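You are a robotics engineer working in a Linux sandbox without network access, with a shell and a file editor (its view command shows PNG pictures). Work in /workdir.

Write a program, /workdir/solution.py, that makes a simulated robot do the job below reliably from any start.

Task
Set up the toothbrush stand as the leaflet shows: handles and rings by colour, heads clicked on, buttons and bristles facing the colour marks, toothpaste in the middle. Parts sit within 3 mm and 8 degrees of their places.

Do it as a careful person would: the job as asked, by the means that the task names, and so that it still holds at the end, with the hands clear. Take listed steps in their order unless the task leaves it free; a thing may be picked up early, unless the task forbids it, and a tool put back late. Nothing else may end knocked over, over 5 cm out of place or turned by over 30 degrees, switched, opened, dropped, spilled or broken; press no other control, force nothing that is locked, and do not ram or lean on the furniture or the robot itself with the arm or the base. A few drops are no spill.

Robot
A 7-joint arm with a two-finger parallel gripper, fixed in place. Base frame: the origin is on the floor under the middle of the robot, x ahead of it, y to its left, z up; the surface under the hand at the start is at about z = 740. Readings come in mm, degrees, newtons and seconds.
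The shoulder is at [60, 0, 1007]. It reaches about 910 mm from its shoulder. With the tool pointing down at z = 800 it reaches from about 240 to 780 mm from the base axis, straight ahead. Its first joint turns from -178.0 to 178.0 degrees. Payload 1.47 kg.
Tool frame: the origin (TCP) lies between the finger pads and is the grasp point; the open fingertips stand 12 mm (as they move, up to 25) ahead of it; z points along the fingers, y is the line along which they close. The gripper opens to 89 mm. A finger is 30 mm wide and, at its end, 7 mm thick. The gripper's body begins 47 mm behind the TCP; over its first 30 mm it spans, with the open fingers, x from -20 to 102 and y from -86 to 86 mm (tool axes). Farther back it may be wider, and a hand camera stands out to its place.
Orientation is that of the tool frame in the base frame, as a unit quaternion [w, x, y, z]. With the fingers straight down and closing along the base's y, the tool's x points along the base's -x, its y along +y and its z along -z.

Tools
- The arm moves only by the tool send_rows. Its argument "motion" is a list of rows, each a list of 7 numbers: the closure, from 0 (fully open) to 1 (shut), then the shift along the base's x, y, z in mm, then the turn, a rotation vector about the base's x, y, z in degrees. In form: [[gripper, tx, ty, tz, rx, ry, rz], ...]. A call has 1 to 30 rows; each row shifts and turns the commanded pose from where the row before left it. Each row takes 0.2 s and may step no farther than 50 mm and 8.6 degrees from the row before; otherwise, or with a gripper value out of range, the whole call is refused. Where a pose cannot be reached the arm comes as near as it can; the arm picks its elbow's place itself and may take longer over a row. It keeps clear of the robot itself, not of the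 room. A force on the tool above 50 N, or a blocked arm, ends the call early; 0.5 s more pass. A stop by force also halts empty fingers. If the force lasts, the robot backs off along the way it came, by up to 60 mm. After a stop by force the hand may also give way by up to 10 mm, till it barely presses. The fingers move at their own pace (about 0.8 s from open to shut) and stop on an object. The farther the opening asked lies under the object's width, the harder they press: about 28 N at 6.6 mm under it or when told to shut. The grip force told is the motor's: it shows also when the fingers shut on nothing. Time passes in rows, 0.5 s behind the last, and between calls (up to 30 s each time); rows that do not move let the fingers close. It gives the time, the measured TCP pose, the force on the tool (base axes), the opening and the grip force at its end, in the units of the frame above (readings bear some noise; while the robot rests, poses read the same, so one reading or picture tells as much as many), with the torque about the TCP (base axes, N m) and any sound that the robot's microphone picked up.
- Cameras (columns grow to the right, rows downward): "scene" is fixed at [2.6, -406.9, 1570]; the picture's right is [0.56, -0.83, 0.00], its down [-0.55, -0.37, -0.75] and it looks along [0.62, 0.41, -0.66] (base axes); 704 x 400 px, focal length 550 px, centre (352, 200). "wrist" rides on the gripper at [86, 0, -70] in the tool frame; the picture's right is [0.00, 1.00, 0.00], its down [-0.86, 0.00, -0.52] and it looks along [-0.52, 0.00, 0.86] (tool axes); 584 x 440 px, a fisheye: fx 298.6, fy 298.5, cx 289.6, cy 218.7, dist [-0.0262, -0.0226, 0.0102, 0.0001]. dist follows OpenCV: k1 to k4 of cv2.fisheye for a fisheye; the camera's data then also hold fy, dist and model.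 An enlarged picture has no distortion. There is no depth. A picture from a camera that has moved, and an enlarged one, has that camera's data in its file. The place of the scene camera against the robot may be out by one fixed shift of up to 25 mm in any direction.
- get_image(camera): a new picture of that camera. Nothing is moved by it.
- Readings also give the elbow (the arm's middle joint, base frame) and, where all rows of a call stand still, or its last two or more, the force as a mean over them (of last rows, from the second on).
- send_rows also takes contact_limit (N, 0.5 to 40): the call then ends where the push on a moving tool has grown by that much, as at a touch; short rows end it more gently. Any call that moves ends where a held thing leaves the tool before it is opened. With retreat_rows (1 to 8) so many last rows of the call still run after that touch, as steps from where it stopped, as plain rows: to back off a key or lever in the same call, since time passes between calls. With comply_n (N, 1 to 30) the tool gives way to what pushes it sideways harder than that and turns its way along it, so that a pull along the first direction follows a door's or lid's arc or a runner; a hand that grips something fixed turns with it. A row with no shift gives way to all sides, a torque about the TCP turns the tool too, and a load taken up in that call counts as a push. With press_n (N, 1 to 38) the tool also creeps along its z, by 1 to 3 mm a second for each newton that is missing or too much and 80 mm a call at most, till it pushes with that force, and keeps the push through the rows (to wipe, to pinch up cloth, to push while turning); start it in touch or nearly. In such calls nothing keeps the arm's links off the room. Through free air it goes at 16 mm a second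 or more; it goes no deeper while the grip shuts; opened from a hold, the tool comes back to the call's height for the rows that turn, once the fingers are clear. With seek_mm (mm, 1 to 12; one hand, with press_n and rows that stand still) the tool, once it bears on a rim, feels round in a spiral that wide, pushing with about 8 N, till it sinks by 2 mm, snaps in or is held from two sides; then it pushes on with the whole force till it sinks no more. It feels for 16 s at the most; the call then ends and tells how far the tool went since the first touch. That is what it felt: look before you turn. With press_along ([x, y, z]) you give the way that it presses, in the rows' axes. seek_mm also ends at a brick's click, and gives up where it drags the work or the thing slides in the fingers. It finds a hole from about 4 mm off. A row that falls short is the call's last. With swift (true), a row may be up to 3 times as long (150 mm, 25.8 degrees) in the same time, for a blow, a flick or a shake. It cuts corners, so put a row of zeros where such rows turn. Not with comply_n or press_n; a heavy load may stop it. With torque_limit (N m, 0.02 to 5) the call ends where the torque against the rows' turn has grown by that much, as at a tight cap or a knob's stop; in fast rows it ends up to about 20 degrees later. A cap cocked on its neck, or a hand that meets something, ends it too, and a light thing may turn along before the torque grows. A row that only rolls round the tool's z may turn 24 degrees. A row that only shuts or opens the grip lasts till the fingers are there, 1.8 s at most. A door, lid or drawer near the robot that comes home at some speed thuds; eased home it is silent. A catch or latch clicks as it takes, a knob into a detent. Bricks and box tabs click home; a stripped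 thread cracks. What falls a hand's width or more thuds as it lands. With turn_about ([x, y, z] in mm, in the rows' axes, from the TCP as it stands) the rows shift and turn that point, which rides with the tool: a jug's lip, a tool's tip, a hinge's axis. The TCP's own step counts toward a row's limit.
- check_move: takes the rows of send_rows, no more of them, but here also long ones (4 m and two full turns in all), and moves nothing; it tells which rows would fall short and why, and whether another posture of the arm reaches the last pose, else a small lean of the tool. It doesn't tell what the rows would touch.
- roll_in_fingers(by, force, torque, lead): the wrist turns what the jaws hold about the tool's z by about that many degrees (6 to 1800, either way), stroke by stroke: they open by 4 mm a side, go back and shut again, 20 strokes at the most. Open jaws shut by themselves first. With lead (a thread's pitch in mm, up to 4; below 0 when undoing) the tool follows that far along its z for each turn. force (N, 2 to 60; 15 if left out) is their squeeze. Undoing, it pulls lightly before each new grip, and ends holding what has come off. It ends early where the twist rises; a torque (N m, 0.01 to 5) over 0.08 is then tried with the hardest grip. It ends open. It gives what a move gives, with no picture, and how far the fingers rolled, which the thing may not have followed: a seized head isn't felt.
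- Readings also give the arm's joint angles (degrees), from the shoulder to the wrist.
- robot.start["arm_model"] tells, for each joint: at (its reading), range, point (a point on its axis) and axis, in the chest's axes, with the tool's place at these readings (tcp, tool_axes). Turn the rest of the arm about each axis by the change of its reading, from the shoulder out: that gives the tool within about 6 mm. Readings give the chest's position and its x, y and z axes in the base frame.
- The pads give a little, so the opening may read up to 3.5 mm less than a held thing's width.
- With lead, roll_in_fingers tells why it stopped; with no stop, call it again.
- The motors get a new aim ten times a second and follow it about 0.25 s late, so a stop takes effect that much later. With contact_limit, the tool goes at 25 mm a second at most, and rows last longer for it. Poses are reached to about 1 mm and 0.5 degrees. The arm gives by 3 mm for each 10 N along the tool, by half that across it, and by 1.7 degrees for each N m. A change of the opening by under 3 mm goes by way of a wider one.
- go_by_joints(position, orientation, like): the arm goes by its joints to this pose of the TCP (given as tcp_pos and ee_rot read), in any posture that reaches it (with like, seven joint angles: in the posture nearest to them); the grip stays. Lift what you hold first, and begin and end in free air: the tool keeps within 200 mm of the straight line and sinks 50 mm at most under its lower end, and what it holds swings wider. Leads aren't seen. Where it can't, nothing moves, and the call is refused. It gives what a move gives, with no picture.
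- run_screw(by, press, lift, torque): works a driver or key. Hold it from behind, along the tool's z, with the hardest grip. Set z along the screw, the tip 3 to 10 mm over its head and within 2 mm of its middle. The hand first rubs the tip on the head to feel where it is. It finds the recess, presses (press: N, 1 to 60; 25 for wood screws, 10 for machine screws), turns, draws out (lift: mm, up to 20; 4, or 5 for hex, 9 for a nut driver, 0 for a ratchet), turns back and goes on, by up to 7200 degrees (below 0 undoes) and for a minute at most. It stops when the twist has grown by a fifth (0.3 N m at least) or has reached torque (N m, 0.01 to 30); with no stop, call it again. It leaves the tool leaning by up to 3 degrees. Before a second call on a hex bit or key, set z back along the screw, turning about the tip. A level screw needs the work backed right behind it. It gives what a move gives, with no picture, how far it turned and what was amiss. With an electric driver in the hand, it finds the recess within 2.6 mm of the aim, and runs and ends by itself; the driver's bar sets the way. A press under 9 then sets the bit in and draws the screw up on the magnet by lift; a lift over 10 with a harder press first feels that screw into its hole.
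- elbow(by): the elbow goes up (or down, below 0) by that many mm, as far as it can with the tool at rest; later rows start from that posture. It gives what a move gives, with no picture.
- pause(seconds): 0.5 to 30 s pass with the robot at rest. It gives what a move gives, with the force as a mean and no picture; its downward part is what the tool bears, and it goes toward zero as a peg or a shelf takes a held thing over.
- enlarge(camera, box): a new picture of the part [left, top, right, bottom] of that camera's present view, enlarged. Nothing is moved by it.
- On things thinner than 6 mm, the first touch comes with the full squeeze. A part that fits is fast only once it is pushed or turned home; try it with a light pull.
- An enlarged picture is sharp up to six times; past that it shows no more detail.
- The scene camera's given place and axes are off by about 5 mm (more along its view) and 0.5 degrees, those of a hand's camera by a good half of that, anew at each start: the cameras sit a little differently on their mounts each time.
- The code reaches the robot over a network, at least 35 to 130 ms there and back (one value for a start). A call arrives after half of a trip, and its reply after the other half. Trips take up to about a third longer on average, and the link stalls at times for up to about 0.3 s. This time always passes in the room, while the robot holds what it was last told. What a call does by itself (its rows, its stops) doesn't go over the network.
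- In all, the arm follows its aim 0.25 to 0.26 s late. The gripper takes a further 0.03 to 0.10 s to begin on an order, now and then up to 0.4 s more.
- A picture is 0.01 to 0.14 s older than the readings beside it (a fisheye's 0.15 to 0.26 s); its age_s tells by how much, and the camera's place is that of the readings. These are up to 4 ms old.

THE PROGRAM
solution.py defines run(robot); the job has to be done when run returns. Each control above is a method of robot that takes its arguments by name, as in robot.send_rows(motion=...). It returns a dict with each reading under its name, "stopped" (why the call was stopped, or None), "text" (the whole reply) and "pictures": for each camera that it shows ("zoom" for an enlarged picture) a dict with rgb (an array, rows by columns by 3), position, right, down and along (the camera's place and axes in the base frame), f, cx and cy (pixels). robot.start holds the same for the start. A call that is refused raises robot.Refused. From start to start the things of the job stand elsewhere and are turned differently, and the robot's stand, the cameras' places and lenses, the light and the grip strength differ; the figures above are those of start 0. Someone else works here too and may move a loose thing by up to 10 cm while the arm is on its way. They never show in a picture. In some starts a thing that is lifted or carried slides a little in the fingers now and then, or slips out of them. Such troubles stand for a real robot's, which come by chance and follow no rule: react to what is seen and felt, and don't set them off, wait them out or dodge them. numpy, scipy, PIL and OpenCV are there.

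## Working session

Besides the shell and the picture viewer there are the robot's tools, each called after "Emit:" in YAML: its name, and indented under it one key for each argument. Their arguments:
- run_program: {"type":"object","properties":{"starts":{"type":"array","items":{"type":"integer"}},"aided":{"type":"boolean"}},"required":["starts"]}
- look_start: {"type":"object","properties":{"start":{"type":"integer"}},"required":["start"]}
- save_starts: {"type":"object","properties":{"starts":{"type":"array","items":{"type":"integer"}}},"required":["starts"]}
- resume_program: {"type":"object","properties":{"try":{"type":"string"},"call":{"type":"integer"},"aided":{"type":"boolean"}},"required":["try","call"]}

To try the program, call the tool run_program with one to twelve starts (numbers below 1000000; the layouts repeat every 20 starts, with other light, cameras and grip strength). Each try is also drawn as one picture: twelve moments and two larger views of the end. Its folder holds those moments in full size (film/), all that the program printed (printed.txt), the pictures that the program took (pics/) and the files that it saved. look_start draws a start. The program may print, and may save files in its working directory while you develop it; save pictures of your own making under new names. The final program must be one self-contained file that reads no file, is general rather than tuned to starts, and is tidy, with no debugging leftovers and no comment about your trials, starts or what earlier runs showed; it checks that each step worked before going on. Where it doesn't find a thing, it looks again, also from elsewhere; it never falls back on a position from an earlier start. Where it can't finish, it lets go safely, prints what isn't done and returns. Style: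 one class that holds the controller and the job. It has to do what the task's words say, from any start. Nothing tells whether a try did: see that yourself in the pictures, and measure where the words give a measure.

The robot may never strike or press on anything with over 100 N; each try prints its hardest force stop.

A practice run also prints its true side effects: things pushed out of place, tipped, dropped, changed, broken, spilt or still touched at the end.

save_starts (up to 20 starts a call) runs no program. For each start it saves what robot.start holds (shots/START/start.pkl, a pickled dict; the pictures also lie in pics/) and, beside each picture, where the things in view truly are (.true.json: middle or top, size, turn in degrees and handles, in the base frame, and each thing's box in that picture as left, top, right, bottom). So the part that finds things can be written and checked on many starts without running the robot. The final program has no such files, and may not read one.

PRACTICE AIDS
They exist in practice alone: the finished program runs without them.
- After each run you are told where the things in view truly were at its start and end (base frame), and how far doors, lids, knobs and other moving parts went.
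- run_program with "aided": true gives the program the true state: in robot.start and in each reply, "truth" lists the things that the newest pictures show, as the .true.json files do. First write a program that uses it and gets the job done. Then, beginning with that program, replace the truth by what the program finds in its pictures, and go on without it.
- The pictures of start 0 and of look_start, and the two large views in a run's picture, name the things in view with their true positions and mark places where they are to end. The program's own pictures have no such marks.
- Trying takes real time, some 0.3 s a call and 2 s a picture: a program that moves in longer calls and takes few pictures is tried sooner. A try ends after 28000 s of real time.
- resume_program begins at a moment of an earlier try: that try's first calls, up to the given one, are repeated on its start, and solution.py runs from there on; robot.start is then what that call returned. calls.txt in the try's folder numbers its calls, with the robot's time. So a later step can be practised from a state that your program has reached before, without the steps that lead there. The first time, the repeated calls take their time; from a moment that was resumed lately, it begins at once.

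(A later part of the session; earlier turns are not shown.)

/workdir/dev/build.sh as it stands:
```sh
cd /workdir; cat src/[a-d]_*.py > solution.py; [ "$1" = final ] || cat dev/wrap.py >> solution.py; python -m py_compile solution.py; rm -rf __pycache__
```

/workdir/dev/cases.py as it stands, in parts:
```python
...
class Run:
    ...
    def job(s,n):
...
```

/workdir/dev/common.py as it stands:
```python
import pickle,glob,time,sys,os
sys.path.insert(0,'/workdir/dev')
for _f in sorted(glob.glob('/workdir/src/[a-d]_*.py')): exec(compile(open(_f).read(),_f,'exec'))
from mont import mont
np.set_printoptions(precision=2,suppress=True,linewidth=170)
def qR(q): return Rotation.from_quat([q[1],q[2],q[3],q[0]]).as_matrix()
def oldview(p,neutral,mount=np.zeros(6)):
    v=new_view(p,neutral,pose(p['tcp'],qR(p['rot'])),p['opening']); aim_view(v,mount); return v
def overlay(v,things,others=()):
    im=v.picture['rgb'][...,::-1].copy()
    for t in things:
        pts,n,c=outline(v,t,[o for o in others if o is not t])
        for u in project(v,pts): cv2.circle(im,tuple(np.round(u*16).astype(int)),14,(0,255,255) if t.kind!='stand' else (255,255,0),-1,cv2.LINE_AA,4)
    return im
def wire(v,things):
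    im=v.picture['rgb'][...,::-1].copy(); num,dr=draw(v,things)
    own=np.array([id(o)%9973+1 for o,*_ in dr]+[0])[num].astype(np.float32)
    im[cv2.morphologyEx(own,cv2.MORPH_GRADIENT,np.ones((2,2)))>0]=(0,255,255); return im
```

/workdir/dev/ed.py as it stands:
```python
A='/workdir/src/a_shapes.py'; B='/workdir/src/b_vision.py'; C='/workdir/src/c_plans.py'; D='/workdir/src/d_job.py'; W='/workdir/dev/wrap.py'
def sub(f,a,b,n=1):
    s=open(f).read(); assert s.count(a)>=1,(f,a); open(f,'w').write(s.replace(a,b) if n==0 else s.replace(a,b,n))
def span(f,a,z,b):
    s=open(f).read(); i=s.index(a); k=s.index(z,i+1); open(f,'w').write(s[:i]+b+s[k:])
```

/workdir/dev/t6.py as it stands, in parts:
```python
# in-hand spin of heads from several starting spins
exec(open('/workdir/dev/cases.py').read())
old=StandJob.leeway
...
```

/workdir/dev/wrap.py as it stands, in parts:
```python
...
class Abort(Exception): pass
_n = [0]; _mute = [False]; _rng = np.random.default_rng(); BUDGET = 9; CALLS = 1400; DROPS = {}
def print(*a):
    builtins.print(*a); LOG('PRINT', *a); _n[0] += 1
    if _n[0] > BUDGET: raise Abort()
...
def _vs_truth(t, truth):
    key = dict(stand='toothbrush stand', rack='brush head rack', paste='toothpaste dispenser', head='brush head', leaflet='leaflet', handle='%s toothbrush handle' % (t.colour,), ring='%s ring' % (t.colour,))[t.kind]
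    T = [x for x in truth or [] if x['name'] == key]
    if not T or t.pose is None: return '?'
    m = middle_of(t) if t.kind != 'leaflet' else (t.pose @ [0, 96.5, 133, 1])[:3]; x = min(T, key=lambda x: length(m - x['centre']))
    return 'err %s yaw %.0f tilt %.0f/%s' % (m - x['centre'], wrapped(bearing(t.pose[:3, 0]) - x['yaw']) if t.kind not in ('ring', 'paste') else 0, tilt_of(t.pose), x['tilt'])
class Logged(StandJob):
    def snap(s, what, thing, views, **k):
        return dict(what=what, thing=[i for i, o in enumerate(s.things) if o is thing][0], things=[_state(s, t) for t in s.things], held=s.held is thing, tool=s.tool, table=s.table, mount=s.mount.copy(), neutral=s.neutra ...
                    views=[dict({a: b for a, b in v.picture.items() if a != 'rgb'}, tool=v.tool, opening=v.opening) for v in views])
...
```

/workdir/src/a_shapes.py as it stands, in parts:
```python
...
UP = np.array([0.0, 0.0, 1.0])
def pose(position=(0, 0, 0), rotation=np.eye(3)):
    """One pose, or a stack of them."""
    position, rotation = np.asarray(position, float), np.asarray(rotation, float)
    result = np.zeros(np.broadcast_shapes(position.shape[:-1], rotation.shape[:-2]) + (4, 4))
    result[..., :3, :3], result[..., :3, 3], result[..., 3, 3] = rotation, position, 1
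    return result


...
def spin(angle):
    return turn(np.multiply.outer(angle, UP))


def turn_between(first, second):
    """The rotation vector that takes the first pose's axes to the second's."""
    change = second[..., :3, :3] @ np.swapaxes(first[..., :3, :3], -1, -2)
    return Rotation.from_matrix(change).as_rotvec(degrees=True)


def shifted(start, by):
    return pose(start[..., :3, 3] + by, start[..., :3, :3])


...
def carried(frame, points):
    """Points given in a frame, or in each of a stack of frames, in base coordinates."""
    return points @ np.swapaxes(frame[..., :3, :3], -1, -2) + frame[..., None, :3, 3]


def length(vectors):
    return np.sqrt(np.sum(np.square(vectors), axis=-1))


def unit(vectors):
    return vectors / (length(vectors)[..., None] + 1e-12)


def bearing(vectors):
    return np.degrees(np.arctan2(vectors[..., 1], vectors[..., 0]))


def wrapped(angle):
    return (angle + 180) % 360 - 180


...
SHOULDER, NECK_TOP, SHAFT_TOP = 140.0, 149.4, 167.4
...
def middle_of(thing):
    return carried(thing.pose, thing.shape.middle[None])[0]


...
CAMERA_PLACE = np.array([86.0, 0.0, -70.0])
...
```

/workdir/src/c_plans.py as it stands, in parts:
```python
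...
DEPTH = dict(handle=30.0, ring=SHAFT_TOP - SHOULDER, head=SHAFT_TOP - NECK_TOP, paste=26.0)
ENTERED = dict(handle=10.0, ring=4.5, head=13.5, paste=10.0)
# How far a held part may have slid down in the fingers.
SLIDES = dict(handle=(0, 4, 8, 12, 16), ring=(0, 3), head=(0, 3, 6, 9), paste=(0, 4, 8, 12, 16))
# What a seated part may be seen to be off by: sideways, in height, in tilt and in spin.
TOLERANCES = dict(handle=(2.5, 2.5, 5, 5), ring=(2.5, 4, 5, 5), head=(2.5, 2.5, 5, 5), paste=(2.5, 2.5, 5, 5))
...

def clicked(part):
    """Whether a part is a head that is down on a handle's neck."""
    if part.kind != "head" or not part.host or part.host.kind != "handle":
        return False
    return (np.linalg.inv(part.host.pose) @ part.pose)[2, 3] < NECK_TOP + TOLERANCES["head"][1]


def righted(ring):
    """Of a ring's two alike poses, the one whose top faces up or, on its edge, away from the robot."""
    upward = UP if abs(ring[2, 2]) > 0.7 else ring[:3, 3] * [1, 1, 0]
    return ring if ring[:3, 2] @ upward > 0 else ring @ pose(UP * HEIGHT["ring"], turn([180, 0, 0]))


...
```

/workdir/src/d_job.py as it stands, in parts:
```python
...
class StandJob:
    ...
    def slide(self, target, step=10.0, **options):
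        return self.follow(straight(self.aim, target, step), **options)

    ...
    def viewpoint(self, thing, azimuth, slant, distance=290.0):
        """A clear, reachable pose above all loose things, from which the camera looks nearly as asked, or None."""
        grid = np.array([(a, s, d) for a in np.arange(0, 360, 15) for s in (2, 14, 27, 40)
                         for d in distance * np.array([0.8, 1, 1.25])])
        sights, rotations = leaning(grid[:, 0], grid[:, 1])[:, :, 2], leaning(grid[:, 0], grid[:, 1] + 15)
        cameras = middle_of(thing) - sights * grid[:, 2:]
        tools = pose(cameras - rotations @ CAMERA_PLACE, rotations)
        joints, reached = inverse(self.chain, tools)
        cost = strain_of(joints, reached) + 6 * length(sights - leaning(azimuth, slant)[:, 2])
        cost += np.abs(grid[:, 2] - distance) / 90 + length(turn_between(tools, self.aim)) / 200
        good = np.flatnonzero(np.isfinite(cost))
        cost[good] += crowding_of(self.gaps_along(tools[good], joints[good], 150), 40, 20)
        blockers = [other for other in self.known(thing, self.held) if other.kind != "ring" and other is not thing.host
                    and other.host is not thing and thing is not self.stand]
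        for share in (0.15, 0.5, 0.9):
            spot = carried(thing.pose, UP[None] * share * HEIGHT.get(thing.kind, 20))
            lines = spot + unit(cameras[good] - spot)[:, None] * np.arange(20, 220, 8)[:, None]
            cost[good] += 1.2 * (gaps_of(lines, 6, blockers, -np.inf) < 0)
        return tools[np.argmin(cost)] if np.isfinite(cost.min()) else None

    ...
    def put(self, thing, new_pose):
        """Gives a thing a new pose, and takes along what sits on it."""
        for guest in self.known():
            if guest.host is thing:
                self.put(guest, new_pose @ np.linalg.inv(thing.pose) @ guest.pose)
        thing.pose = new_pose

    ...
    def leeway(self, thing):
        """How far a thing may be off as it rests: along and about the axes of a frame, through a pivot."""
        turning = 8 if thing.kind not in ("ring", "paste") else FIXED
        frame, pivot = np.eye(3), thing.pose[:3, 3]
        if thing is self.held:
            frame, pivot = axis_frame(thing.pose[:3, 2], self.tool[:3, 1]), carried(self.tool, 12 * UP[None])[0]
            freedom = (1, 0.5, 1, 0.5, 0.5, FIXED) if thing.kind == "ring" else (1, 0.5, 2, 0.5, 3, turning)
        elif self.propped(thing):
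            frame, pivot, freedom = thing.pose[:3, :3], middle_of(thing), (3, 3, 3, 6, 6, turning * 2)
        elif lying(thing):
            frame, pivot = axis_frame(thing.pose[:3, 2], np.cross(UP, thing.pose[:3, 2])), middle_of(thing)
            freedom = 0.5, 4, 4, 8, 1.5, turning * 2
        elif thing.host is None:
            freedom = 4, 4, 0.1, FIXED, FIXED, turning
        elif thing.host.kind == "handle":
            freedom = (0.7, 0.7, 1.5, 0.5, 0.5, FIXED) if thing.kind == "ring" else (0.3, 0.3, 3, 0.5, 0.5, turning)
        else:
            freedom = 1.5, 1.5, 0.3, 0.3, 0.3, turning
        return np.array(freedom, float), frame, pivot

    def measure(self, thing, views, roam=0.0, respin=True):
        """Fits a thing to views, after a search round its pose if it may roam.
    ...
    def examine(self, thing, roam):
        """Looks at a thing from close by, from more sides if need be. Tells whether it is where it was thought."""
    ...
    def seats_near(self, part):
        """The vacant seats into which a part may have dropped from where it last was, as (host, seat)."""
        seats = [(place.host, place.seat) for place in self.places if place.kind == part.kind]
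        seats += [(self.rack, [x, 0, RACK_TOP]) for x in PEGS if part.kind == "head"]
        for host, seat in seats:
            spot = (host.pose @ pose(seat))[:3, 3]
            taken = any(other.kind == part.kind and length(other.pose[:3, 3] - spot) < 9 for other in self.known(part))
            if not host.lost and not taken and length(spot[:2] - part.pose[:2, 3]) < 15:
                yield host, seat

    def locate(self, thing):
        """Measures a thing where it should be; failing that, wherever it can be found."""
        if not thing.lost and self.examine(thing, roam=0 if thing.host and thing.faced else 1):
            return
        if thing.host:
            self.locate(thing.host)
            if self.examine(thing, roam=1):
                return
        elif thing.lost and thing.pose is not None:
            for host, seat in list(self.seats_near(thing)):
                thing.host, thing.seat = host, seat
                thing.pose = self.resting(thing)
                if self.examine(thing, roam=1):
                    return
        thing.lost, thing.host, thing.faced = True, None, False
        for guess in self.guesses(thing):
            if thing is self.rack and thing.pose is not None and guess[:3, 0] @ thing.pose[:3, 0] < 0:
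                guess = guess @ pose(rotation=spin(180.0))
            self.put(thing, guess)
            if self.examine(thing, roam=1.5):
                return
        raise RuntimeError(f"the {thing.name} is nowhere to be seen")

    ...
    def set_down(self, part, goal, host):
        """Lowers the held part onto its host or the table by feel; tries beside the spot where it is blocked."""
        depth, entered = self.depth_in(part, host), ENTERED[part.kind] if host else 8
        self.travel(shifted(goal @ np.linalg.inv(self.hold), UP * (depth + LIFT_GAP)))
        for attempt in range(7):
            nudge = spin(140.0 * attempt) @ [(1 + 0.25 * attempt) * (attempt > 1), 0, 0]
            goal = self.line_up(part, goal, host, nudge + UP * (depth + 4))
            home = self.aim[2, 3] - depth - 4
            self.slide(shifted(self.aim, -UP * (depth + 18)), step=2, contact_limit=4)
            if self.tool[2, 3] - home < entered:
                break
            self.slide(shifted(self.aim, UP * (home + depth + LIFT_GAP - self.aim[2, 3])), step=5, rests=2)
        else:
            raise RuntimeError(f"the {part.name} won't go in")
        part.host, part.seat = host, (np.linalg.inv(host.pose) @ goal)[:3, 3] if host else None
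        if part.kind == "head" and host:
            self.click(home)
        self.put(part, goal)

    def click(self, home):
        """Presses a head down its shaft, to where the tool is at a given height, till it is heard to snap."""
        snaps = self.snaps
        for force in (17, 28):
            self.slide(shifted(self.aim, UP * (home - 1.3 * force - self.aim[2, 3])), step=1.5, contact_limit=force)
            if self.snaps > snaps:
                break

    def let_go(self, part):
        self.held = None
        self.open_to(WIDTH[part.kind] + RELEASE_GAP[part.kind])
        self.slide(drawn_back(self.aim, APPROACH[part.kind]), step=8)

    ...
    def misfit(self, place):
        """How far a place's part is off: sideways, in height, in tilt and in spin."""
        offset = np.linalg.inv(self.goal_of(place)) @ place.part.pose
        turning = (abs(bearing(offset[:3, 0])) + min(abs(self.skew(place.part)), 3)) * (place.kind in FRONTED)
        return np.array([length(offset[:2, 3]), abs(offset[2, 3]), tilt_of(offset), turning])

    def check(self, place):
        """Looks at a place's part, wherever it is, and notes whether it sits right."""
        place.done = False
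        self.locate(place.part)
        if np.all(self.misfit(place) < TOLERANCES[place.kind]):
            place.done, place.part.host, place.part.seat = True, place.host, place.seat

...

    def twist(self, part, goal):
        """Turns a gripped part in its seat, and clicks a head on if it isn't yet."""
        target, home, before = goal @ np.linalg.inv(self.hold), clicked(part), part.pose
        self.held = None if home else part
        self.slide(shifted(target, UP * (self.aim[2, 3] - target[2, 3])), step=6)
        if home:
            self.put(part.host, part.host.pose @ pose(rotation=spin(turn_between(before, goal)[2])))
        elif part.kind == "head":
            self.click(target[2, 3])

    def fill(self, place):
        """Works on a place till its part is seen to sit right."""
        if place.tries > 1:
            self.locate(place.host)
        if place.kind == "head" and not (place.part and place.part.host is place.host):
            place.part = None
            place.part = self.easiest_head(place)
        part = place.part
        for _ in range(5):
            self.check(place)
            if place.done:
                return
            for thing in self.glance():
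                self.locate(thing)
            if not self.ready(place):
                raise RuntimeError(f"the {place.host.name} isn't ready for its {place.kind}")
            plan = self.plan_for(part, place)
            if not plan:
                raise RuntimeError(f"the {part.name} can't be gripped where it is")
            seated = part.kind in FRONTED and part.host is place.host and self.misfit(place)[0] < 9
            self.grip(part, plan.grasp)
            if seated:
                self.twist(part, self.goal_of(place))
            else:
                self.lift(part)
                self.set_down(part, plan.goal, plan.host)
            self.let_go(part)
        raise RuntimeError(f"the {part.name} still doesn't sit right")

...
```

View /workdir/view/a.png

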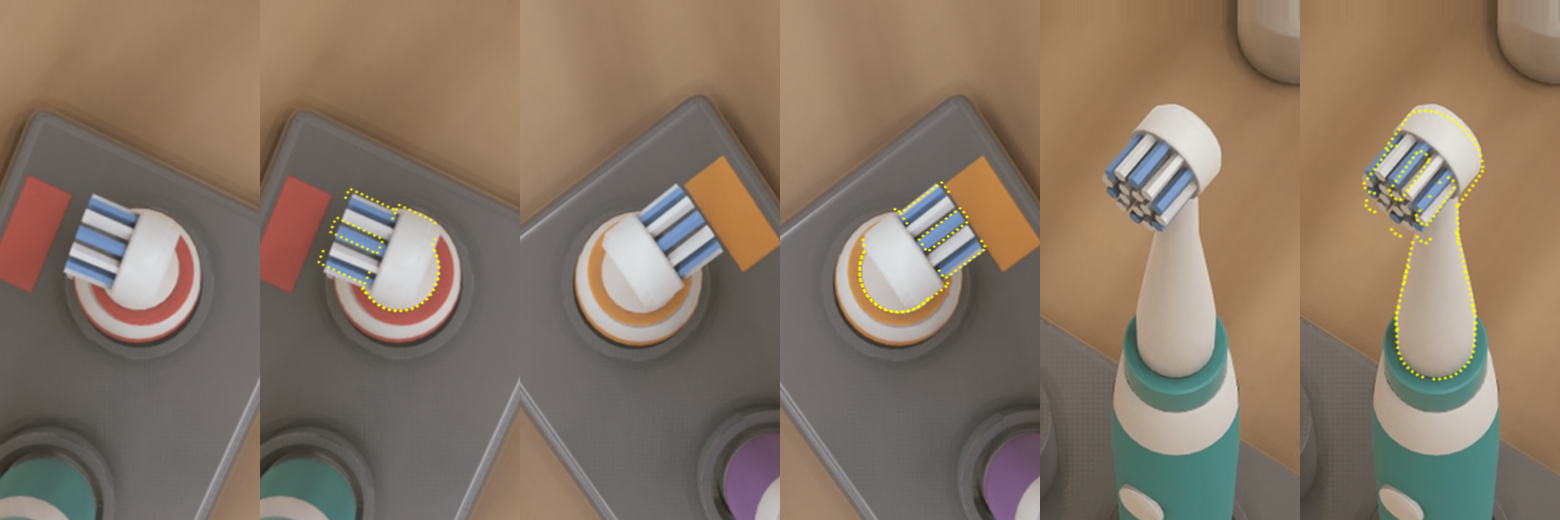

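```bash
cd /workdir && cat > dev/t7.py <<'EOF'
# how well is a seated handle's spin seen? start from wrong spins
exec(open('/workdir/dev/cases.py').read())
for run in sys.argv[1:]:
    R=Run(run); k=0
    for n,c in enumerate(R.C):
        st=c['things'][c['thing']]
        if c['what']=='measure' and st['kind']=='handle' and not c['held'] and st['host'] and not c['args']['k'] and k<4:
            j,t,V,c=R.job(n); p0=t.pose; T=V[-1].picture['truth']; out=[]; k+=1
            yaw=lambda: int(_vs_truth(t,T).split('yaw')[1].split()[0].replace('-0','0'))
            s=unit(middle_of(t)-V[-1].origin); y0=yaw()
            for a in (0,-8,8):
                j.put(t,p0@pose(rotation=spin(float(a)))); q=j.measure(t,V); out.append('%+d>%+d'%(y0+a,yaw()))
            print(run,n,t.colour,'slant %.0f aside %.0f'%(np.degrees(np.arccos(-s[2])),wrapped(bearing(s)-bearing(p0[:3,1]))),*out)
EOF
export OMP_NUM_THREADS=1 OPENBLAS_NUM_THREADS=1; timeout 500 python dev/t7.py 015_start{4,6,7,8,9,10}
```

```text
015_start4 31 orange slant 40 aside -11 +3>+1 -5>+0 +11>+1
015_start4 51 purple slant 40 aside -11 +0>+0 -8>+0 +8>+0
015_start4 65 teal slant 40 aside 4 +1>-1 -7>-1 +9>+0
015_start4 75 red slant 41 aside 4 +1>-1 -7>-1 +9>+0
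015_start6 31 red slant 40 aside 1 -3>+0 -11>+0 +5>+0
015_start6 41 teal slant 40 aside 2 +0>+0 -8>+0 +8>+0
015_start6 51 purple slant 40 aside 1 +0>+0 -8>+0 +8>+1
015_start6 61 orange slant 41 aside 1 +1>+0 -7>-1 +9>+0
015_start7 31 red slant 27 aside 32 +0>-1 -8>-1 +8>-1
015_start7 41 teal slant 27 aside 32 +0>-1 -8>-1 +8>+0
015_start7 51 purple slant 40 aside 18 -1>-1 -9>-1 +7>+0
015_start7 65 orange slant 41 aside 3 +2>+1 -6>+0 +10>+1
015_start8 31 orange slant 40 aside -5 -1>+0 -9>+0 +7>+0
015_start8 41 purple slant 40 aside -5 -2>+0 -10>+0 +6>+0
015_start8 55 teal slant 40 aside -5 +1>+0 -7>-1 +9>+0
015_start8 69 red slant 40 aside 10 +1>-1 -7>-1 +9>-1
015_start9 31 red slant 2 aside 90 -1>+0 -9>-11 +7>+2
015_start9 45 teal slant 2 aside 102 -1>+1 -9>-10 +7>+5
015_start9 59 purple slant 2 aside 108 -1>-3 -9>-11 +7>+2
015_start9 69 orange slant 2 aside -143 +0>+0 -8>-7 +8>+9
015_start10 39 red slant 27 aside 24 +2>+0 -6>+0 +10>+0
015_start10 49 teal slant 27 aside 24 -1>-1 -9>-1 +7>-1
015_start10 61 orange slant 40 aside -6 +2>+1 -6>+1 +10>+1
015_start10 87 purple slant 41 aside -6 +0>+1 -8>+1 +8>+1
```

```bash
cd /workdir && python - <<'EOF'
exec(open('/workdir/dev/ed.py').read())
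span(C,'def clicked(part):','def righted(','''def clicked(part):
    """Whether a part is a head that has snapped down onto a handle's neck."""
    return part.kind == "head" and bool(part.host) and part.host.kind == "handle" and part.seat[2] < NECK_TOP + 1


''')
sub(C,'''ENTERED = dict(handle=10.0, ring=4.5, head=13.5, paste=10.0)
''','''ENTERED = dict(handle=10.0, ring=4.5, head=13.5, paste=10.0)
# Where a head rests on its handle till it is clicked on.
LOOSE_SEAT = (0, 0, NECK_TOP + 6)
''')
sub(D,'(0.3, 0.3, 3, 0.5, 0.5, turning)','(0.3, 0.3, 0.5, 0.5, 0.5, turning)')
sub(D,'''        seats = [(place.host, place.seat) for place in self.places if place.kind == part.kind]
''','''        seats = [(place.host, LOOSE_SEAT if part.kind == "head" else place.seat)
                 for place in self.places if place.kind == part.kind]
''')
sub(D,'''            self.locate(thing.host)
            if self.examine(thing, roam=1):
''','''            self.locate(thing.host)
            if self.examine(thing, roam=1) or clicked(thing):
''')
span(D,'''        part.host, part.seat = host, (np.linalg.inv''','''    def let_go(''','''        part.host, part.seat = host, (np.linalg.inv(host.pose) @ goal)[:3, 3] if host else None
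        if part.kind == "head" and host:
            self.click(part, home)
        self.put(part, goal)

    def click(self, head, home):
        """Presses a head down its shaft, to where the tool is at a given height, till it is heard to snap."""
        head.seat, snaps = LOOSE_SEAT, self.snaps
        for force in (17, 28):
            self.slide(shifted(self.aim, UP * (home - 1.3 * force - self.aim[2, 3])), step=1.5, contact_limit=force)
            if self.snaps > snaps:
                head.seat = 0, 0, NECK_TOP
                return
        raise RuntimeError("the head didn't click")

''')
span(D,'''    def twist(self''','''    def fill(''','''    def twist(self, part, goal):
        """Turns a gripped part in its seat. A clicked head takes its handle along; a loose one is clicked on."""
        target, turned_part = goal @ np.linalg.inv(self.hold), part.host if clicked(part) else part
        after = turned_part.pose @ pose(rotation=spin(turn_between(part.pose, goal)[2]))
        self.slide(shifted(target, UP * (self.aim[2, 3] - target[2, 3])), step=6)
        if clicked(part):
            part.host.pose = after
        elif part.kind == "head":
            self.click(part, target[2, 3])

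''')
sub(D,'''        target, turned_part = goal @ np.linalg.inv(self.hold), part.host if clicked(part) else part
        after = turned_part.pose @ pose(rotation=spin(turn_between(part.pose, goal)[2]))
''','''        target, angle = goal @ np.linalg.inv(self.hold), turn_between(part.pose, goal)[2]
''')
sub(D,'part.host.pose = after','part.host.pose = part.host.pose @ pose(rotation=spin(angle))')
sub(D,'''        if np.all(self.misfit(place) < TOLERANCES[place.kind]):
''','''        if np.all(self.misfit(place) < TOLERANCES[place.kind]) and (place.kind != "head" or clicked(place.part)):
''')
sub(D,'''        cost += np.abs(grid[:, 2] - distance) / 90 + length(turn_between(tools, self.aim)) / 200
''','''        cost += np.abs(grid[:, 2] - distance) / 90 + length(turn_between(tools, self.aim)) / 200
        cost += 0.12 * np.maximum(0, slant - 13 - grid[:, 1]) * (thing.kind == "handle")
''')
EOF
sh dev/build.sh; cat > /tmp/v.py <<'EOF'
exec(open('/workdir/dev/cases.py').read())
R=Run('015_start9')
for n in (31,45,59,69):
    j,t,V,c=R.job(n); j.aim=j.tool; j.reading=dict(opening=37); az=bearing(t.pose[:3,1]); T=j.viewpoint(t,az,40)
    cam=carried(T,CAMERA_PLACE[None])[0]; s=unit(middle_of(t)-cam)
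    print(t.pose[:3,3],'front az %.0f'%az,'slant %.0f aside %.0f'%(np.degrees(np.arccos(-s[2])),wrapped(bearing(s)-az)))
EOF
timeout 200 python /tmp/v.py; grep -c . runs/015_start9/log.txt; grep -h "CAL" runs/015*/log.txt | cut -c1-220
```

```text
[ 741.67 -152.14  761.08] front az -160 slant 27 aside 85
[720.15 -94.32 761.08] front az -160 slant 27 aside 85
[674.31  28.83 761.08] front az -160 slant 27 aside 85
[652.79  86.65 761.08] front az -160 slant 27 aside 85
647
CAL [-1.02, 2.59, -2.3, 0.17, -0.13, -0.09] table 740.14 ('red', 'teal', 'purple', 'orange') (np.float64(0.7459714617574049), 0) [749.6  78.  740.1] -159.4 err [ 0.6 -0.   0.1] yaw -0 tilt 0/0
CAL [2.48, 1.36, 5.6, -0.05, 0.03, -0.11] table 738.06 ('red', 'teal', 'purple', 'orange') (np.float64(0.837883119267508), 0) [652.  -53.8 738.1] -18.1 err [ 1.   0.2 -1.9] yaw -0 tilt 0/0
CAL [0.8, -0.7, 3.28, -0.07, -0.12, -0.04] table 739.81 ('red', 'teal', 'purple', 'orange') (np.float64(0.8128661983918286), 0) [717.5  95.7 739.8] -120.8 err [ 0.5 -0.3 -0.2] yaw 0 tilt 0/0
CAL [-0.61, 3.03, -2.63, 0.08, 0.01, 0.03] table 739.79 ('red', 'teal', 'purple', 'orange') (np.float64(0.8303128114924408), 0) [679.9  71.4 739.8] 177.0 err [ 0.9 -0.6 -0.2] yaw -0 tilt 0/0
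CAL [-0.16, 0.78, 1.06, 0.0, -0.06, -0.48] table 739.55 ('red', 'teal', 'purple', 'orange') (np.float64(0.8386420445039391), 0) [693.   56.4 739.6] -40.4 err [ 0.   0.4 -0.4] yaw -0 tilt 0/0
CAL [-2.35, 0.79, -2.18, 0.22, 0.09, -0.25] table 739.08 ('red', 'teal', 'purple', 'orange') (np.float64(0.9044982908136214), 0) [697.2 -32.7 739.1] 110.4 err [-0.8  0.3 -0.9] yaw 0 tilt 0/0
```

```bash
cd /workdir && sed -i "s/DROPS = {}/DROPS = dict(handle=0.15, ring=0.15, head=0.25, paste=0.4)/" dev/wrap.py && sh dev/build.sh
```

```text
(no output)
```

Emit:
run_program:
  starts: [11,12,13,14,15,4]
  aided: true

```text
start 11: the program ran to its end; ended at 2835 s after 1401 calls; force stops 0; side effects: none; picture: runs/016_start11/film.png
truly, at the start (base frame, mm): toothbrush stand middle [752.0, 35.0, 766.0], turned 87.0 degrees; toothpaste dispenser middle [620.0, -134.0, 811.0], turned -50.0 degrees; red toothbrush handle middle [524.0, 340.0, 824.0], turned -95.0 degrees; red ring middle [484.0, -313.0, 744.0], turned 97.0 degrees; teal toothbrush handle middle [633.0, 147.0, 824.0], turned -90.0 degrees; teal ring middle [520.0, -26.0, 744.0], turned 91.0 degrees; purple toothbrush handle middle [598.0, 336.0, 824.0], turned -103.0 degrees; purple ring middle [446.0, -194.0, 744.0], turned 77.0 degrees; orange toothbrush handle middle [607.0, 98.0, 824.0], turned -87.0 degrees; orange ring middle [501.0, -216.0, 744.0], turned 154.0 degrees; brush head middle [699.0, -250.0, 786.0], turned -111.0 degrees; brush head middle [682.0, -293.0, 786.0], turned -111.0 degrees; brush head middle [666.0, -336.0, 786.0], turned -111.0 degrees; brush head middle [650.0, -379.0, 786.0], turned -111.0 degrees
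truly, at the end (base frame, mm): toothbrush stand middle [752.0, 35.0, 766.0], turned 87.0 degrees; toothpaste dispenser middle [620.0, -134.0, 811.0], turned -50.0 degrees; red toothbrush handle middle [746.0, -93.0, 846.0], turned 88.0 degrees; red ring middle [745.0, -92.0, 906.0], turned 102.0 degrees; teal toothbrush handle middle [749.0, -30.0, 846.0], turned 88.0 degrees; teal ring middle [749.0, -29.0, 906.0], turned 77.0 degrees; purple toothbrush handle middle [755.0, 101.0, 846.0], turned 86.0 degrees; purple ring middle [755.0, 102.0, 906.0], turned 77.0 degrees; orange toothbrush handle middle [758.0, 163.0, 846.0], turned 87.0 degrees; orange ring middle [758.0, 164.0, 906.0], turned 150.0 degrees; brush head middle [554.0, -233.0, 747.0], turned 151.0 degrees; brush head middle [747.0, -93.0, 947.0], turned 88.0 degrees; brush head middle [757.0, 101.0, 947.0], turned 86.0 degrees; brush head middle [760.0, 163.0, 947.0], turned 85.0 degrees
Setback: the orange handle slipped out of the fingers.
Setback: the head slipped out of the fingers.
Setback: the head slipped out of the fingers.
Setback: the head is nowhere to be seen.
Setback: the head is nowhere to be seen.
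Setback: the head is nowhere to be seen.
Setback: the head is nowhere to be seen.
Setback: the head is nowhere to be seen.
ABORTED

start 12: the program ran to its end; ended at 1366 s after 737 calls; force stops 0; side effects: none; picture: runs/016_start12/film.png
truly, at the start (base frame, mm): toothbrush stand middle [661.0, 3.0, 766.0], turned 179.0 degrees; toothpaste dispenser middle [770.0, -297.0, 811.0], turned 86.0 degrees; red toothbrush handle middle [733.0, 136.0, 824.0], turned -63.0 degrees; red ring middle [583.0, -437.0, 744.0], turned -41.0 degrees; teal toothbrush handle middle [551.0, 185.0, 824.0], turned -90.0 degrees; teal ring middle [551.0, -289.0, 744.0], turned -43.0 degrees; purple toothbrush handle middle [701.0, 225.0, 824.0], turned -126.0 degrees; purple ring middle [588.0, -247.0, 744.0], turned 164.0 degrees; orange toothbrush handle middle [631.0, 163.0, 824.0], turned -112.0 degrees; orange ring middle [659.0, -133.0, 744.0], turned -117.0 degrees; brush head middle [649.0, -281.0, 786.0], turned -70.0 degrees; brush head middle [665.0, -324.0, 786.0], turned -70.0 degrees; brush head middle [681.0, -367.0, 786.0], turned -70.0 degrees; brush head middle [697.0, -410.0, 786.0], turned -70.0 degrees
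truly, at the end (base frame, mm): toothbrush stand middle [661.0, 3.0, 766.0], turned 179.0 degrees; toothpaste dispenser middle [661.0, 2.0, 833.0], turned 58.0 degrees; red toothbrush handle middle [789.0, 1.0, 846.0], turned 179.0 degrees; red ring middle [789.0, 1.0, 906.0], turned 63.0 degrees; teal toothbrush handle middle [727.0, 2.0, 846.0], turned 180.0 degrees; teal ring middle [727.0, 2.0, 906.0], turned -41.0 degrees; purple toothbrush handle middle [595.0, 4.0, 846.0], turned 180.0 degrees; purple ring middle [596.0, 4.0, 906.0], turned -125.0 degrees; orange toothbrush handle middle [534.0, 4.0, 846.0], turned 178.0 degrees; orange ring middle [534.0, 4.0, 906.0], turned -117.0 degrees; brush head middle [789.0, 3.0, 947.0], turned 179.0 degrees; brush head middle [534.0, 6.0, 947.0], turned 178.0 degrees; brush head middle [595.0, 6.0, 947.0], turned 179.0 degrees; brush head middle [727.0, 4.0, 947.0], turned 179.0 degrees
Setback: the teal handle slipped out of the fingers.
Setback: the purple handle slipped out of the fingers.
Setback: the red ring slipped out of the fingers.
Setback: the purple ring slipped out of the fingers.
Setback: the orange ring slipped out of the fingers.
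Setback: the purple ring slipped out of the fingers.
The stand is set up.

start 13: the program ran to its end; ended at 1916 s after 947 calls; force stops 0; side effects: none; picture: runs/016_start13/film.png
truly, at the start (base frame, mm): toothbrush stand middle [693.0, -2.0, 766.0], turned 76.0 degrees; toothpaste dispenser middle [758.0, -281.0, 811.0], turned -65.0 degrees; red toothbrush handle middle [731.0, 261.0, 824.0], turned -48.0 degrees; red ring middle [514.0, -236.0, 744.0], turned 84.0 degrees; teal toothbrush handle middle [471.0, 188.0, 824.0], turned -103.0 degrees; teal ring middle [564.0, -57.0, 744.0], turned 80.0 degrees; purple toothbrush handle middle [652.0, 287.0, 824.0], turned -135.0 degrees; purple ring middle [537.0, -134.0, 744.0], turned 88.0 degrees; orange toothbrush handle middle [571.0, 191.0, 824.0], turned -98.0 degrees; orange ring middle [459.0, 19.0, 744.0], turned -119.0 degrees; brush head middle [605.0, -247.0, 786.0], turned -73.0 degrees; brush head middle [618.0, -291.0, 786.0], turned -73.0 degrees; brush head middle [632.0, -335.0, 786.0], turned -73.0 degrees; brush head middle [645.0, -379.0, 786.0], turned -73.0 degrees; brush head rack middle [627.0, -312.0, 751.0], turned -73.0 degrees
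truly, at the end (base frame, mm): toothbrush stand middle [693.0, -2.0, 766.0], turned 76.0 degrees; toothpaste dispenser middle [758.0, -281.0, 811.0], turned -65.0 degrees; red toothbrush handle middle [664.0, -127.0, 846.0], turned 74.0 degrees; red ring middle [664.0, -127.0, 906.0], turned 75.0 degrees; teal toothbrush handle middle [677.0, -67.0, 846.0], turned 75.0 degrees; teal ring middle [678.0, -67.0, 906.0], turned 88.0 degrees; purple toothbrush handle middle [709.0, 61.0, 846.0], turned 75.0 degrees; purple ring middle [709.0, 61.0, 906.0], turned 82.0 degrees; orange toothbrush handle middle [724.0, 122.0, 846.0], turned 75.0 degrees; brush head middle [726.0, 121.0, 947.0], turned 76.0 degrees; brush head middle [710.0, 61.0, 947.0], turned 76.0 degrees; brush head middle [665.0, -128.0, 947.0], turned 76.0 degrees
Setback: the red handle slipped out of the fingers.
Setback: the orange ring slipped out of the fingers.
Setback: the arm fell short of its aim.
Setback: the arm fell short of its aim.
Setback: the arm fell short of its aim.
Setback: the arm fell short of its aim.
Setback: the head slipped out of the fingers.
Setback: the head is nowhere to be seen.
Setback: the head is nowhere to be seen.
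Setback: the head is nowhere to be seen.
ABORTED

start 14: the program ran to its end; ended at 851 s after 472 calls; force stops 0; side effects: ut ring orange is still touched; picture: runs/016_start14/film.png
truly, at the start (base frame, mm): toothbrush stand middle [716.0, 85.0, 766.0], turned 173.0 degrees; toothpaste dispenser middle [444.0, -203.0, 811.0], turned -27.0 degrees; red toothbrush handle middle [620.0, 428.0, 824.0], turned -39.0 degrees; red ring middle [511.0, -276.0, 744.0], turned 156.0 degrees; teal toothbrush handle middle [488.0, 226.0, 824.0], turned -71.0 degrees; teal ring middle [599.0, -35.0, 744.0], turned -68.0 degrees; purple toothbrush handle middle [619.0, 340.0, 824.0], turned -139.0 degrees; purple ring middle [615.0, -195.0, 744.0], turned 13.0 degrees; orange toothbrush handle middle [670.0, 283.0, 824.0], turned -88.0 degrees; orange ring middle [651.0, -80.0, 744.0], turned -86.0 degrees; brush head middle [722.0, -198.0, 786.0], turned -83.0 degrees; brush head middle [727.0, -244.0, 786.0], turned -83.0 degrees; brush head middle [733.0, -290.0, 786.0], turned -83.0 degrees; brush head middle [739.0, -335.0, 786.0], turned -83.0 degrees
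truly, at the end (base frame, mm): toothbrush stand middle [716.0, 85.0, 766.0], turned 173.0 degrees; toothpaste dispenser middle [444.0, -203.0, 811.0], turned -27.0 degrees; red toothbrush handle middle [844.0, 71.0, 846.0], turned 172.0 degrees; red ring middle [511.0, -276.0, 744.0], turned 156.0 degrees; teal toothbrush handle middle [781.0, 79.0, 846.0], turned 173.0 degrees; teal ring middle [598.0, -36.0, 744.0], turned -71.0 degrees; purple toothbrush handle middle [650.0, 93.0, 846.0], turned 173.0 degrees; purple ring middle [475.0, 240.0, 744.0], turned 59.0 degrees; orange toothbrush handle middle [589.0, 100.0, 846.0], turned 173.0 degrees; orange ring middle [582.0, 102.0, 950.0], turned -82.0 degrees; brush head middle [722.0, -198.0, 786.0], turned -83.0 degrees; brush head middle [727.0, -244.0, 786.0], turned -83.0 degrees; brush head middle [733.0, -290.0, 786.0], turned -83.0 degrees; brush head middle [739.0, -335.0, 786.0], turned -83.0 degrees
Setback: the arm fell short of its aim.
Setback: the arm fell short of its aim.
Setback: the red handle is no longer where it was.
Setback: the red handle still doesn't sit right.
Setback: the red handle is no longer where it was.
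Setback: the red handle is no longer where it was.
Setback: the red handle is no longer where it was.
Setback: the teal ring slipped out of the fingers.
Setback: the purple handle isn't where it was.
Setback: the orange handle isn't where it was.
ABORTED

start 15: the program ran to its end; ended at 971 s after 527 calls; force stops 0; side effects: none; picture: runs/016_start15/film.png
truly, at the start (base frame, mm): toothbrush stand middle [727.0, -7.0, 766.0], turned -12.0 degrees; toothpaste dispenser middle [496.0, -399.0, 811.0], turned 74.0 degrees; red toothbrush handle middle [725.0, 238.0, 824.0], turned -65.0 degrees; red ring middle [475.0, -239.0, 744.0], turned 160.0 degrees; teal toothbrush handle middle [503.0, 141.0, 824.0], turned -141.0 degrees; teal ring middle [481.0, -19.0, 744.0], turned 155.0 degrees; purple toothbrush handle middle [854.0, 299.0, 824.0], turned -127.0 degrees; purple ring middle [506.0, -193.0, 744.0], turned -76.0 degrees; orange toothbrush handle middle [609.0, 227.0, 824.0], turned -101.0 degrees; orange ring middle [579.0, -128.0, 744.0], turned -127.0 degrees; brush head middle [729.0, -171.0, 786.0], turned -118.0 degrees; brush head middle [707.0, -211.0, 786.0], turned -118.0 degrees; brush head middle [686.0, -252.0, 786.0], turned -118.0 degrees; brush head middle [665.0, -293.0, 786.0], turned -118.0 degrees
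truly, at the end (base frame, mm): toothbrush stand middle [727.0, -7.0, 766.0], turned -12.0 degrees; toothpaste dispenser middle [727.0, -7.0, 833.0], turned 145.0 degrees; red toothbrush handle middle [602.0, 20.0, 846.0], turned -14.0 degrees; red ring middle [602.0, 21.0, 906.0], turned 162.0 degrees; teal toothbrush handle middle [662.0, 7.0, 846.0], turned -11.0 degrees; teal ring middle [662.0, 8.0, 906.0], turned 133.0 degrees; purple toothbrush handle middle [792.0, -21.0, 846.0], turned -13.0 degrees; purple ring middle [792.0, -21.0, 906.0], turned -103.0 degrees; orange toothbrush handle middle [852.0, -33.0, 846.0], turned -13.0 degrees; orange ring middle [852.0, -33.0, 906.0], turned -169.0 degrees; brush head middle [851.0, -34.0, 947.0], turned -13.0 degrees; brush head middle [791.0, -22.0, 947.0], turned -12.0 degrees; brush head middle [662.0, 6.0, 947.0], turned -12.0 degrees; brush head middle [601.0, 19.0, 947.0], turned -12.0 degrees; brush head rack middle [703.0, -231.0, 751.0], turned -117.0 degrees
Setback: the purple ring slipped out of the fingers.
Setback: the red ring slipped out of the fingers.
The stand is set up.

start 4: the program ran to its end; ended at 1970 s after 1056 calls; force stops 0; side effects: none; picture: runs/016_start4/film.png
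truly, at the start (base frame, mm): toothbrush stand middle [651.0, -54.0, 766.0], turned -18.0 degrees; toothpaste dispenser middle [537.0, -211.0, 811.0], turned 137.0 degrees; red toothbrush handle middle [723.0, 113.0, 824.0], turned -56.0 degrees; red ring middle [484.0, -422.0, 744.0], turned -101.0 degrees; teal toothbrush handle middle [524.0, 94.0, 824.0], turned -129.0 degrees; teal ring middle [735.0, -318.0, 744.0], turned 69.0 degrees; purple toothbrush handle middle [846.0, 195.0, 824.0], turned -139.0 degrees; purple ring middle [432.0, -316.0, 744.0], turned -26.0 degrees; orange toothbrush handle middle [712.0, 177.0, 824.0], turned -58.0 degrees; orange ring middle [602.0, -237.0, 744.0], turned 91.0 degrees; brush head middle [618.0, -330.0, 786.0], turned -86.0 degrees; brush head middle [621.0, -376.0, 786.0], turned -86.0 degrees; brush head middle [623.0, -422.0, 786.0], turned -86.0 degrees; brush head middle [626.0, -468.0, 786.0], turned -86.0 degrees
truly, at the end (base frame, mm): toothbrush stand middle [651.0, -54.0, 766.0], turned -18.0 degrees; toothpaste dispenser middle [537.0, -211.0, 811.0], turned 137.0 degrees; red toothbrush handle middle [530.0, -14.0, 846.0], turned -27.0 degrees; red ring middle [530.0, -14.0, 906.0], turned -110.0 degrees; teal toothbrush handle middle [588.0, -34.0, 846.0], turned -21.0 degrees; teal ring middle [588.0, -34.0, 906.0], turned 67.0 degrees; purple toothbrush handle middle [714.0, -74.0, 846.0], turned -19.0 degrees; purple ring middle [714.0, -74.0, 906.0], turned -23.0 degrees; orange toothbrush handle middle [772.0, -94.0, 846.0], turned -16.0 degrees; orange ring middle [773.0, -93.0, 906.0], turned 9.0 degrees; brush head middle [538.0, -252.0, 747.0], turned 99.0 degrees; brush head middle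 [713.0, -75.0, 947.0], turned -19.0 degrees; brush head middle [588.0, -35.0, 947.0], turned -18.0 degrees; brush head middle [530.0, -16.0, 947.0], turned -14.0 degrees
Setback: the purple handle slipped out of the fingers.
Setback: the fingers missed the red ring.
Setback: the head slipped out of the fingers.
Setback: the head is nowhere to be seen.
Setback: the head is nowhere to be seen.
Setback: the head is nowhere to be seen.
Setback: the head is nowhere to be seen.
Setback: the arm fell short of its aim.
Setback: the arm fell short of its aim.
Setback: the arm fell short of its aim.
ABORTED
```

```bash
cd /workdir && grep -v '^   \.' runs/016_start14/log.txt | grep -v '^G' | sed -n '12,75p' | cut -c1-210
```

```text
S11 orange ring  0.79 [651.1 -81.3 740. ] err [ 0.1 -1.3  0.5] yaw 0 tilt 0/0
M13 stand  P13 f478 ok q 0.73 0.39 moved [-1.6  0.8 -0. ] [-0.  -0.   0.4]  err [ 1.1 -1.4 -0. ] yaw 1 tilt 0/0
CAL [0.47, -0.74, -1.59, 0.07, 0.32, 0.02] table 740.00 ('red', 'teal', 'purple', 'orange') (np.float64(0.8335547908847416), 0) [716.7  85.4 740. ] 173.4 err [0.7 0.4 0. ] yaw 0 tilt 0/0
M21 rack  P20 f934 ok q 0.81 0.65 moved [ 0.6 -0.5 -0. ] [-0.   0.  -0.4]  err [ 0.9  0.8 -6. ] yaw 0 tilt 0/0
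M23 red handle  P21 f1176 ok q 0.87 0.61 moved [-0.8  2.1 -0. ] [ 0.  -0.  13.2] faced err [ 1.3 -0.1 -0.3] yaw 1 tilt 0/0
PLAN red handle to stand lean 30 cost 1.2 [843.3  70.8 762. ]
M25 red handle  P23 f1661 ok q 0.86 0.51 moved [-0.8  0.7  0. ] [-0.  0.  0.] faced err [ 0.4  0.6 -0.3] yaw 1 tilt 0/0
H27 red handle ['0.53', '0.54', '0.49', '0.41', '0.40'] was err [ 0.1  1.3 -0.2] yaw 1 tilt 0/2 now err [ 1.5  0.4 -1.1] yaw 9 tilt 2/2
PRINT Setback: the arm fell short of its aim.
H33 red handle ['0.63'] was err [ 0.8  0.1 -0.6] yaw 9 tilt 0/0 now err [ 0.8  0.2 -0. ] yaw 9 tilt 0/0
M35 teal handle  P26 f1167 ok q 0.87 0.62 moved [ 0.5  2.1 -0. ] [ 0.  -0.  28.3] faced err [ 0.3 -0.1 -0.3] yaw 1 tilt 0/0
PLAN teal handle to stand lean 18 cost 0.8 [782.   77.9 762. ]
M37 teal handle  P28 f1414 ok q 0.91 0.55 moved [-0.2  0.3  0. ] [-0.  0.  0.] faced err [ 0.2  0.2 -0.3] yaw 1 tilt 0/0
H39 teal handle ['0.63'] was err [-0.4  0.2  0.4] yaw 1 tilt 0/1 now err [ 0.9  0.2 -0.2] yaw 1 tilt 1/1
H41 teal handle ['0.62'] was err [ 0.9 -0.2 -0.3] yaw 1 tilt 0/0 now err [ 1.2 -0.2  0. ] yaw 0 tilt 0/0
M43 teal handle on stand P31 f1191 ok q 0.89 0.69 moved [0.1 0.7 0. ] [-0.1 -0.1 -1.1] faced err [ 1.1  0.5 -0.3] yaw -1 tilt 0/0
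FIT teal handle [0.7 0.  0.2 1.1]
M45 purple handle  P32 f1177 ok q 0.88 0.71 moved [ 0.9  1.6 -0. ] [ 0.  -0.  31.9] faced err [ 0.8  0.8 -0.3] yaw -1 tilt 0/0
PLAN purple handle to stand lean 18 cost 0.3 [651.5  92.9 762. ]
M47 purple handle  P34 f1409 ok q 0.93 0.58 moved [0.1 0.3 0. ] [-0.  0.  0.] faced err [ 0.9  1.1 -0.3] yaw -1 tilt 0/0
H49 purple handle ['0.59'] was err [ 2.1 -0.3 -0.3] yaw -2 tilt 0/0 now err [1.9 0.4 0.2] yaw -0 tilt 0/0
H51 purple handle ['0.60'] was err [ 1.8  0.4 -0.3] yaw 1 tilt 0/1 now err [ 1.6  0.7 -0. ] yaw 1 tilt 0/1
M53 purple handle on stand P37 f951 ok q 0.90 0.71 moved [-0.3 -0.5  0. ] [-0.3 -0.2 -1.6] faced err [ 1.   0.6 -0.3] yaw -1 tilt 0/0
FIT purple handle [0.6 0.  0.3 1.6]
M55 orange handle  P38 f1180 ok q 0.88 0.59 moved [ 0.6  2.3 -0. ] [ 0.  -0.   4.9] faced err [ 0.6 -0.4 -0.3] yaw 0 tilt 0/0
PLAN orange handle to stand lean 18 cost 0.6 [590.2 100.  762. ]
M57 orange handle  P40 f1411 ok q 0.91 0.58 moved [0.3 0.4 0. ] [-0.  0.  0.] faced err [ 0.9  0.1 -0.3] yaw 0 tilt 0/0
H59 orange handle ['0.61'] was err [1.6 0.5 0.3] yaw -0 tilt 0/1 now err [1.6 0.3 0.4] yaw -1 tilt 1/1
H61 orange handle ['0.62'] was err [ 0.7 -0.1 -0.2] yaw -1 tilt 0/0 now err [ 1.  -0.1 -0.3] yaw 2 tilt 0/0
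H63 orange handle ['0.62'] was err [ 1.5  0.5 -0.3] yaw 2 tilt 0/1 now err [ 1.4  0.6 -0.1] yaw 1 tilt 0/1
M65 orange handle on stand P44 f956 ok q 0.90 0.70 moved [ 0.7 -0.3  0. ] [-0.2 -0.2 -1.6] faced err [ 1.7  0.9 -0.3] yaw -1 tilt 0/0
FIT orange handle [0.7 0.  0.3 1.6]
M67 stand  P45 f562 ok q 0.76 0.48 moved [0.1 0.1 0. ] [ 0.   0.  -0.1]  err [0.9 0.5 0. ] yaw 0 tilt 0/0
M69 red handle  P46 f1167 ok q 0.89 0.59 moved [ 0.3  0.9 -0. ] [-0.  -0.  -8.8] faced err [ 1.2  0.7 -0.3] yaw -1 tilt 0/0
PLAN red handle to stand lean 45 cost 5.1 [843.4  70.7 762. ]
M71 red handle  P48 f1204 ok q 0.94 0.48 moved [-0.1  0.4  0. ] [0. 0. 0.] faced err [ 1.2  1.1 -0.3] yaw -1 tilt 0/0
H73 red handle ['0.75', '0.77', '0.78', '0.76', '0.48'] was err [0.1 1.2 1.1] yaw 7 tilt 0/0 now err [ 1.3  1.2 -2.6] yaw 7 tilt 1/0
H79 red handle ['0.78'] was err [ 2.   1.4 -3. ] yaw 7 tilt 0/1 now err [ 2.   1.8 -4.6] yaw 8 tilt 0/1
H81 red handle ['0.79'] was err [ 1.7  2.1 -3.9] yaw 8 tilt 0/1 now err [ 1.6  2.  -4.5] yaw 9 tilt 0/1
M83 red handle on stand P52 f1198 ok q 0.90 0.68 moved [0.8 0.1 0. ] [-0.  -0.2 -9.5] faced err [ 1.1  0.7 -0.2] yaw -1 tilt 0/0
FIT red handle [0.8 0.  0.2 9.5]
PLAN red handle to table lean 45 cost 9.4 [475.7 240.  740. ]
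FIT red handle [0.8 0.  0.2 9.5]
M85 red handle on stand P54 f1213 ok q 0.93 0.52 moved [-0.4 -0.1  0. ] [-0.1  0.2 -0. ] faced err [ 1.1  0.7 -0.2] yaw -1 tilt 0/0
PRINT Setback: the arm fell short of its aim.
M87 stand  P55 f555 FAIL q 0.18 0.27 moved [0. 0. 0.] [0. 0. 0.]  err [0.9 0.5 0. ] yaw 0 tilt 0/0
S88 stand  0.42 [706.9  87.3 740. ] err [-9.1  2.3  0. ] yaw 0 tilt 0/0
M90 stand  P58 f505 ok q 0.29 0.33 moved [ 1.9 -0.9  0. ] [-0.  -0.   0.4]  err [-7.2  1.4  0. ] yaw 0 tilt 0/0
M92 red handle on stand P59 f1206 ok q 0.85 0.67 moved [11.2 -0.6 -1. ] [ 0.8  2.2 -1.9] faced err [ 0.5  1.5 -0.1] yaw -1 tilt 0/0
FIT red handle [8.6 0.2 0.4 8.3]
PLAN red handle to table lean 30 cost 6.9 [475.7 240.  740. ]
FIT red handle [8.6 0.2 0.4 8.3]
M94 red handle on stand P61 f1627 FAIL q 0.23 0.36 moved [0. 0. 0.] [0. 0. 0.] faced err [ 0.5  1.5 -0.1] yaw -1 tilt 0/0
PRINT Setback: the red handle is no longer where it was.
M96 stand  P62 f554 ok q 0.47 0.38 moved [ 2.6 -0.3 -0. ] [-0.  0.  0.]  err [-4.7  1.1 -0. ] yaw 0 tilt 0/0
M98 red handle on stand P63 f1134 ok q 0.89 0.68 moved [-1.9 -0.6 -0.1] [-0.3 -0.4 -0.6] faced err [ 0.6  1.1 -0.2] yaw -1 tilt 0/0
FIT red handle [6.8 0.1 0.1 8.8]
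PLAN red handle to table lean 30 cost 7.6 [475.7 240.  740. ]
FIT red handle [6.8 0.1 0.1 8.8]
M100 red handle on stand P65 f1617 ok q 0.40 0.37 moved [-3.5 -0.2 -0.1] [ 0.2  0.4 -0. ] faced err [-2.3  0.7 -0.3] yaw -1 tilt 0/0
M102 red handle on stand P66 f1184 ok q 0.88 0.70 moved [ 5.5  0.6 -0.2] [0.3 0.  0.4] faced err [ 1.   1.  -0.2] yaw -1 tilt 0/0
FIT red handle [6.3 0.1 0.2 0.2]
PLAN red handle to stand lean 45 cost 5.0 [837.9  71.7 762. ]
FIT red handle [6.3 0.1 0.2 0.2]
```

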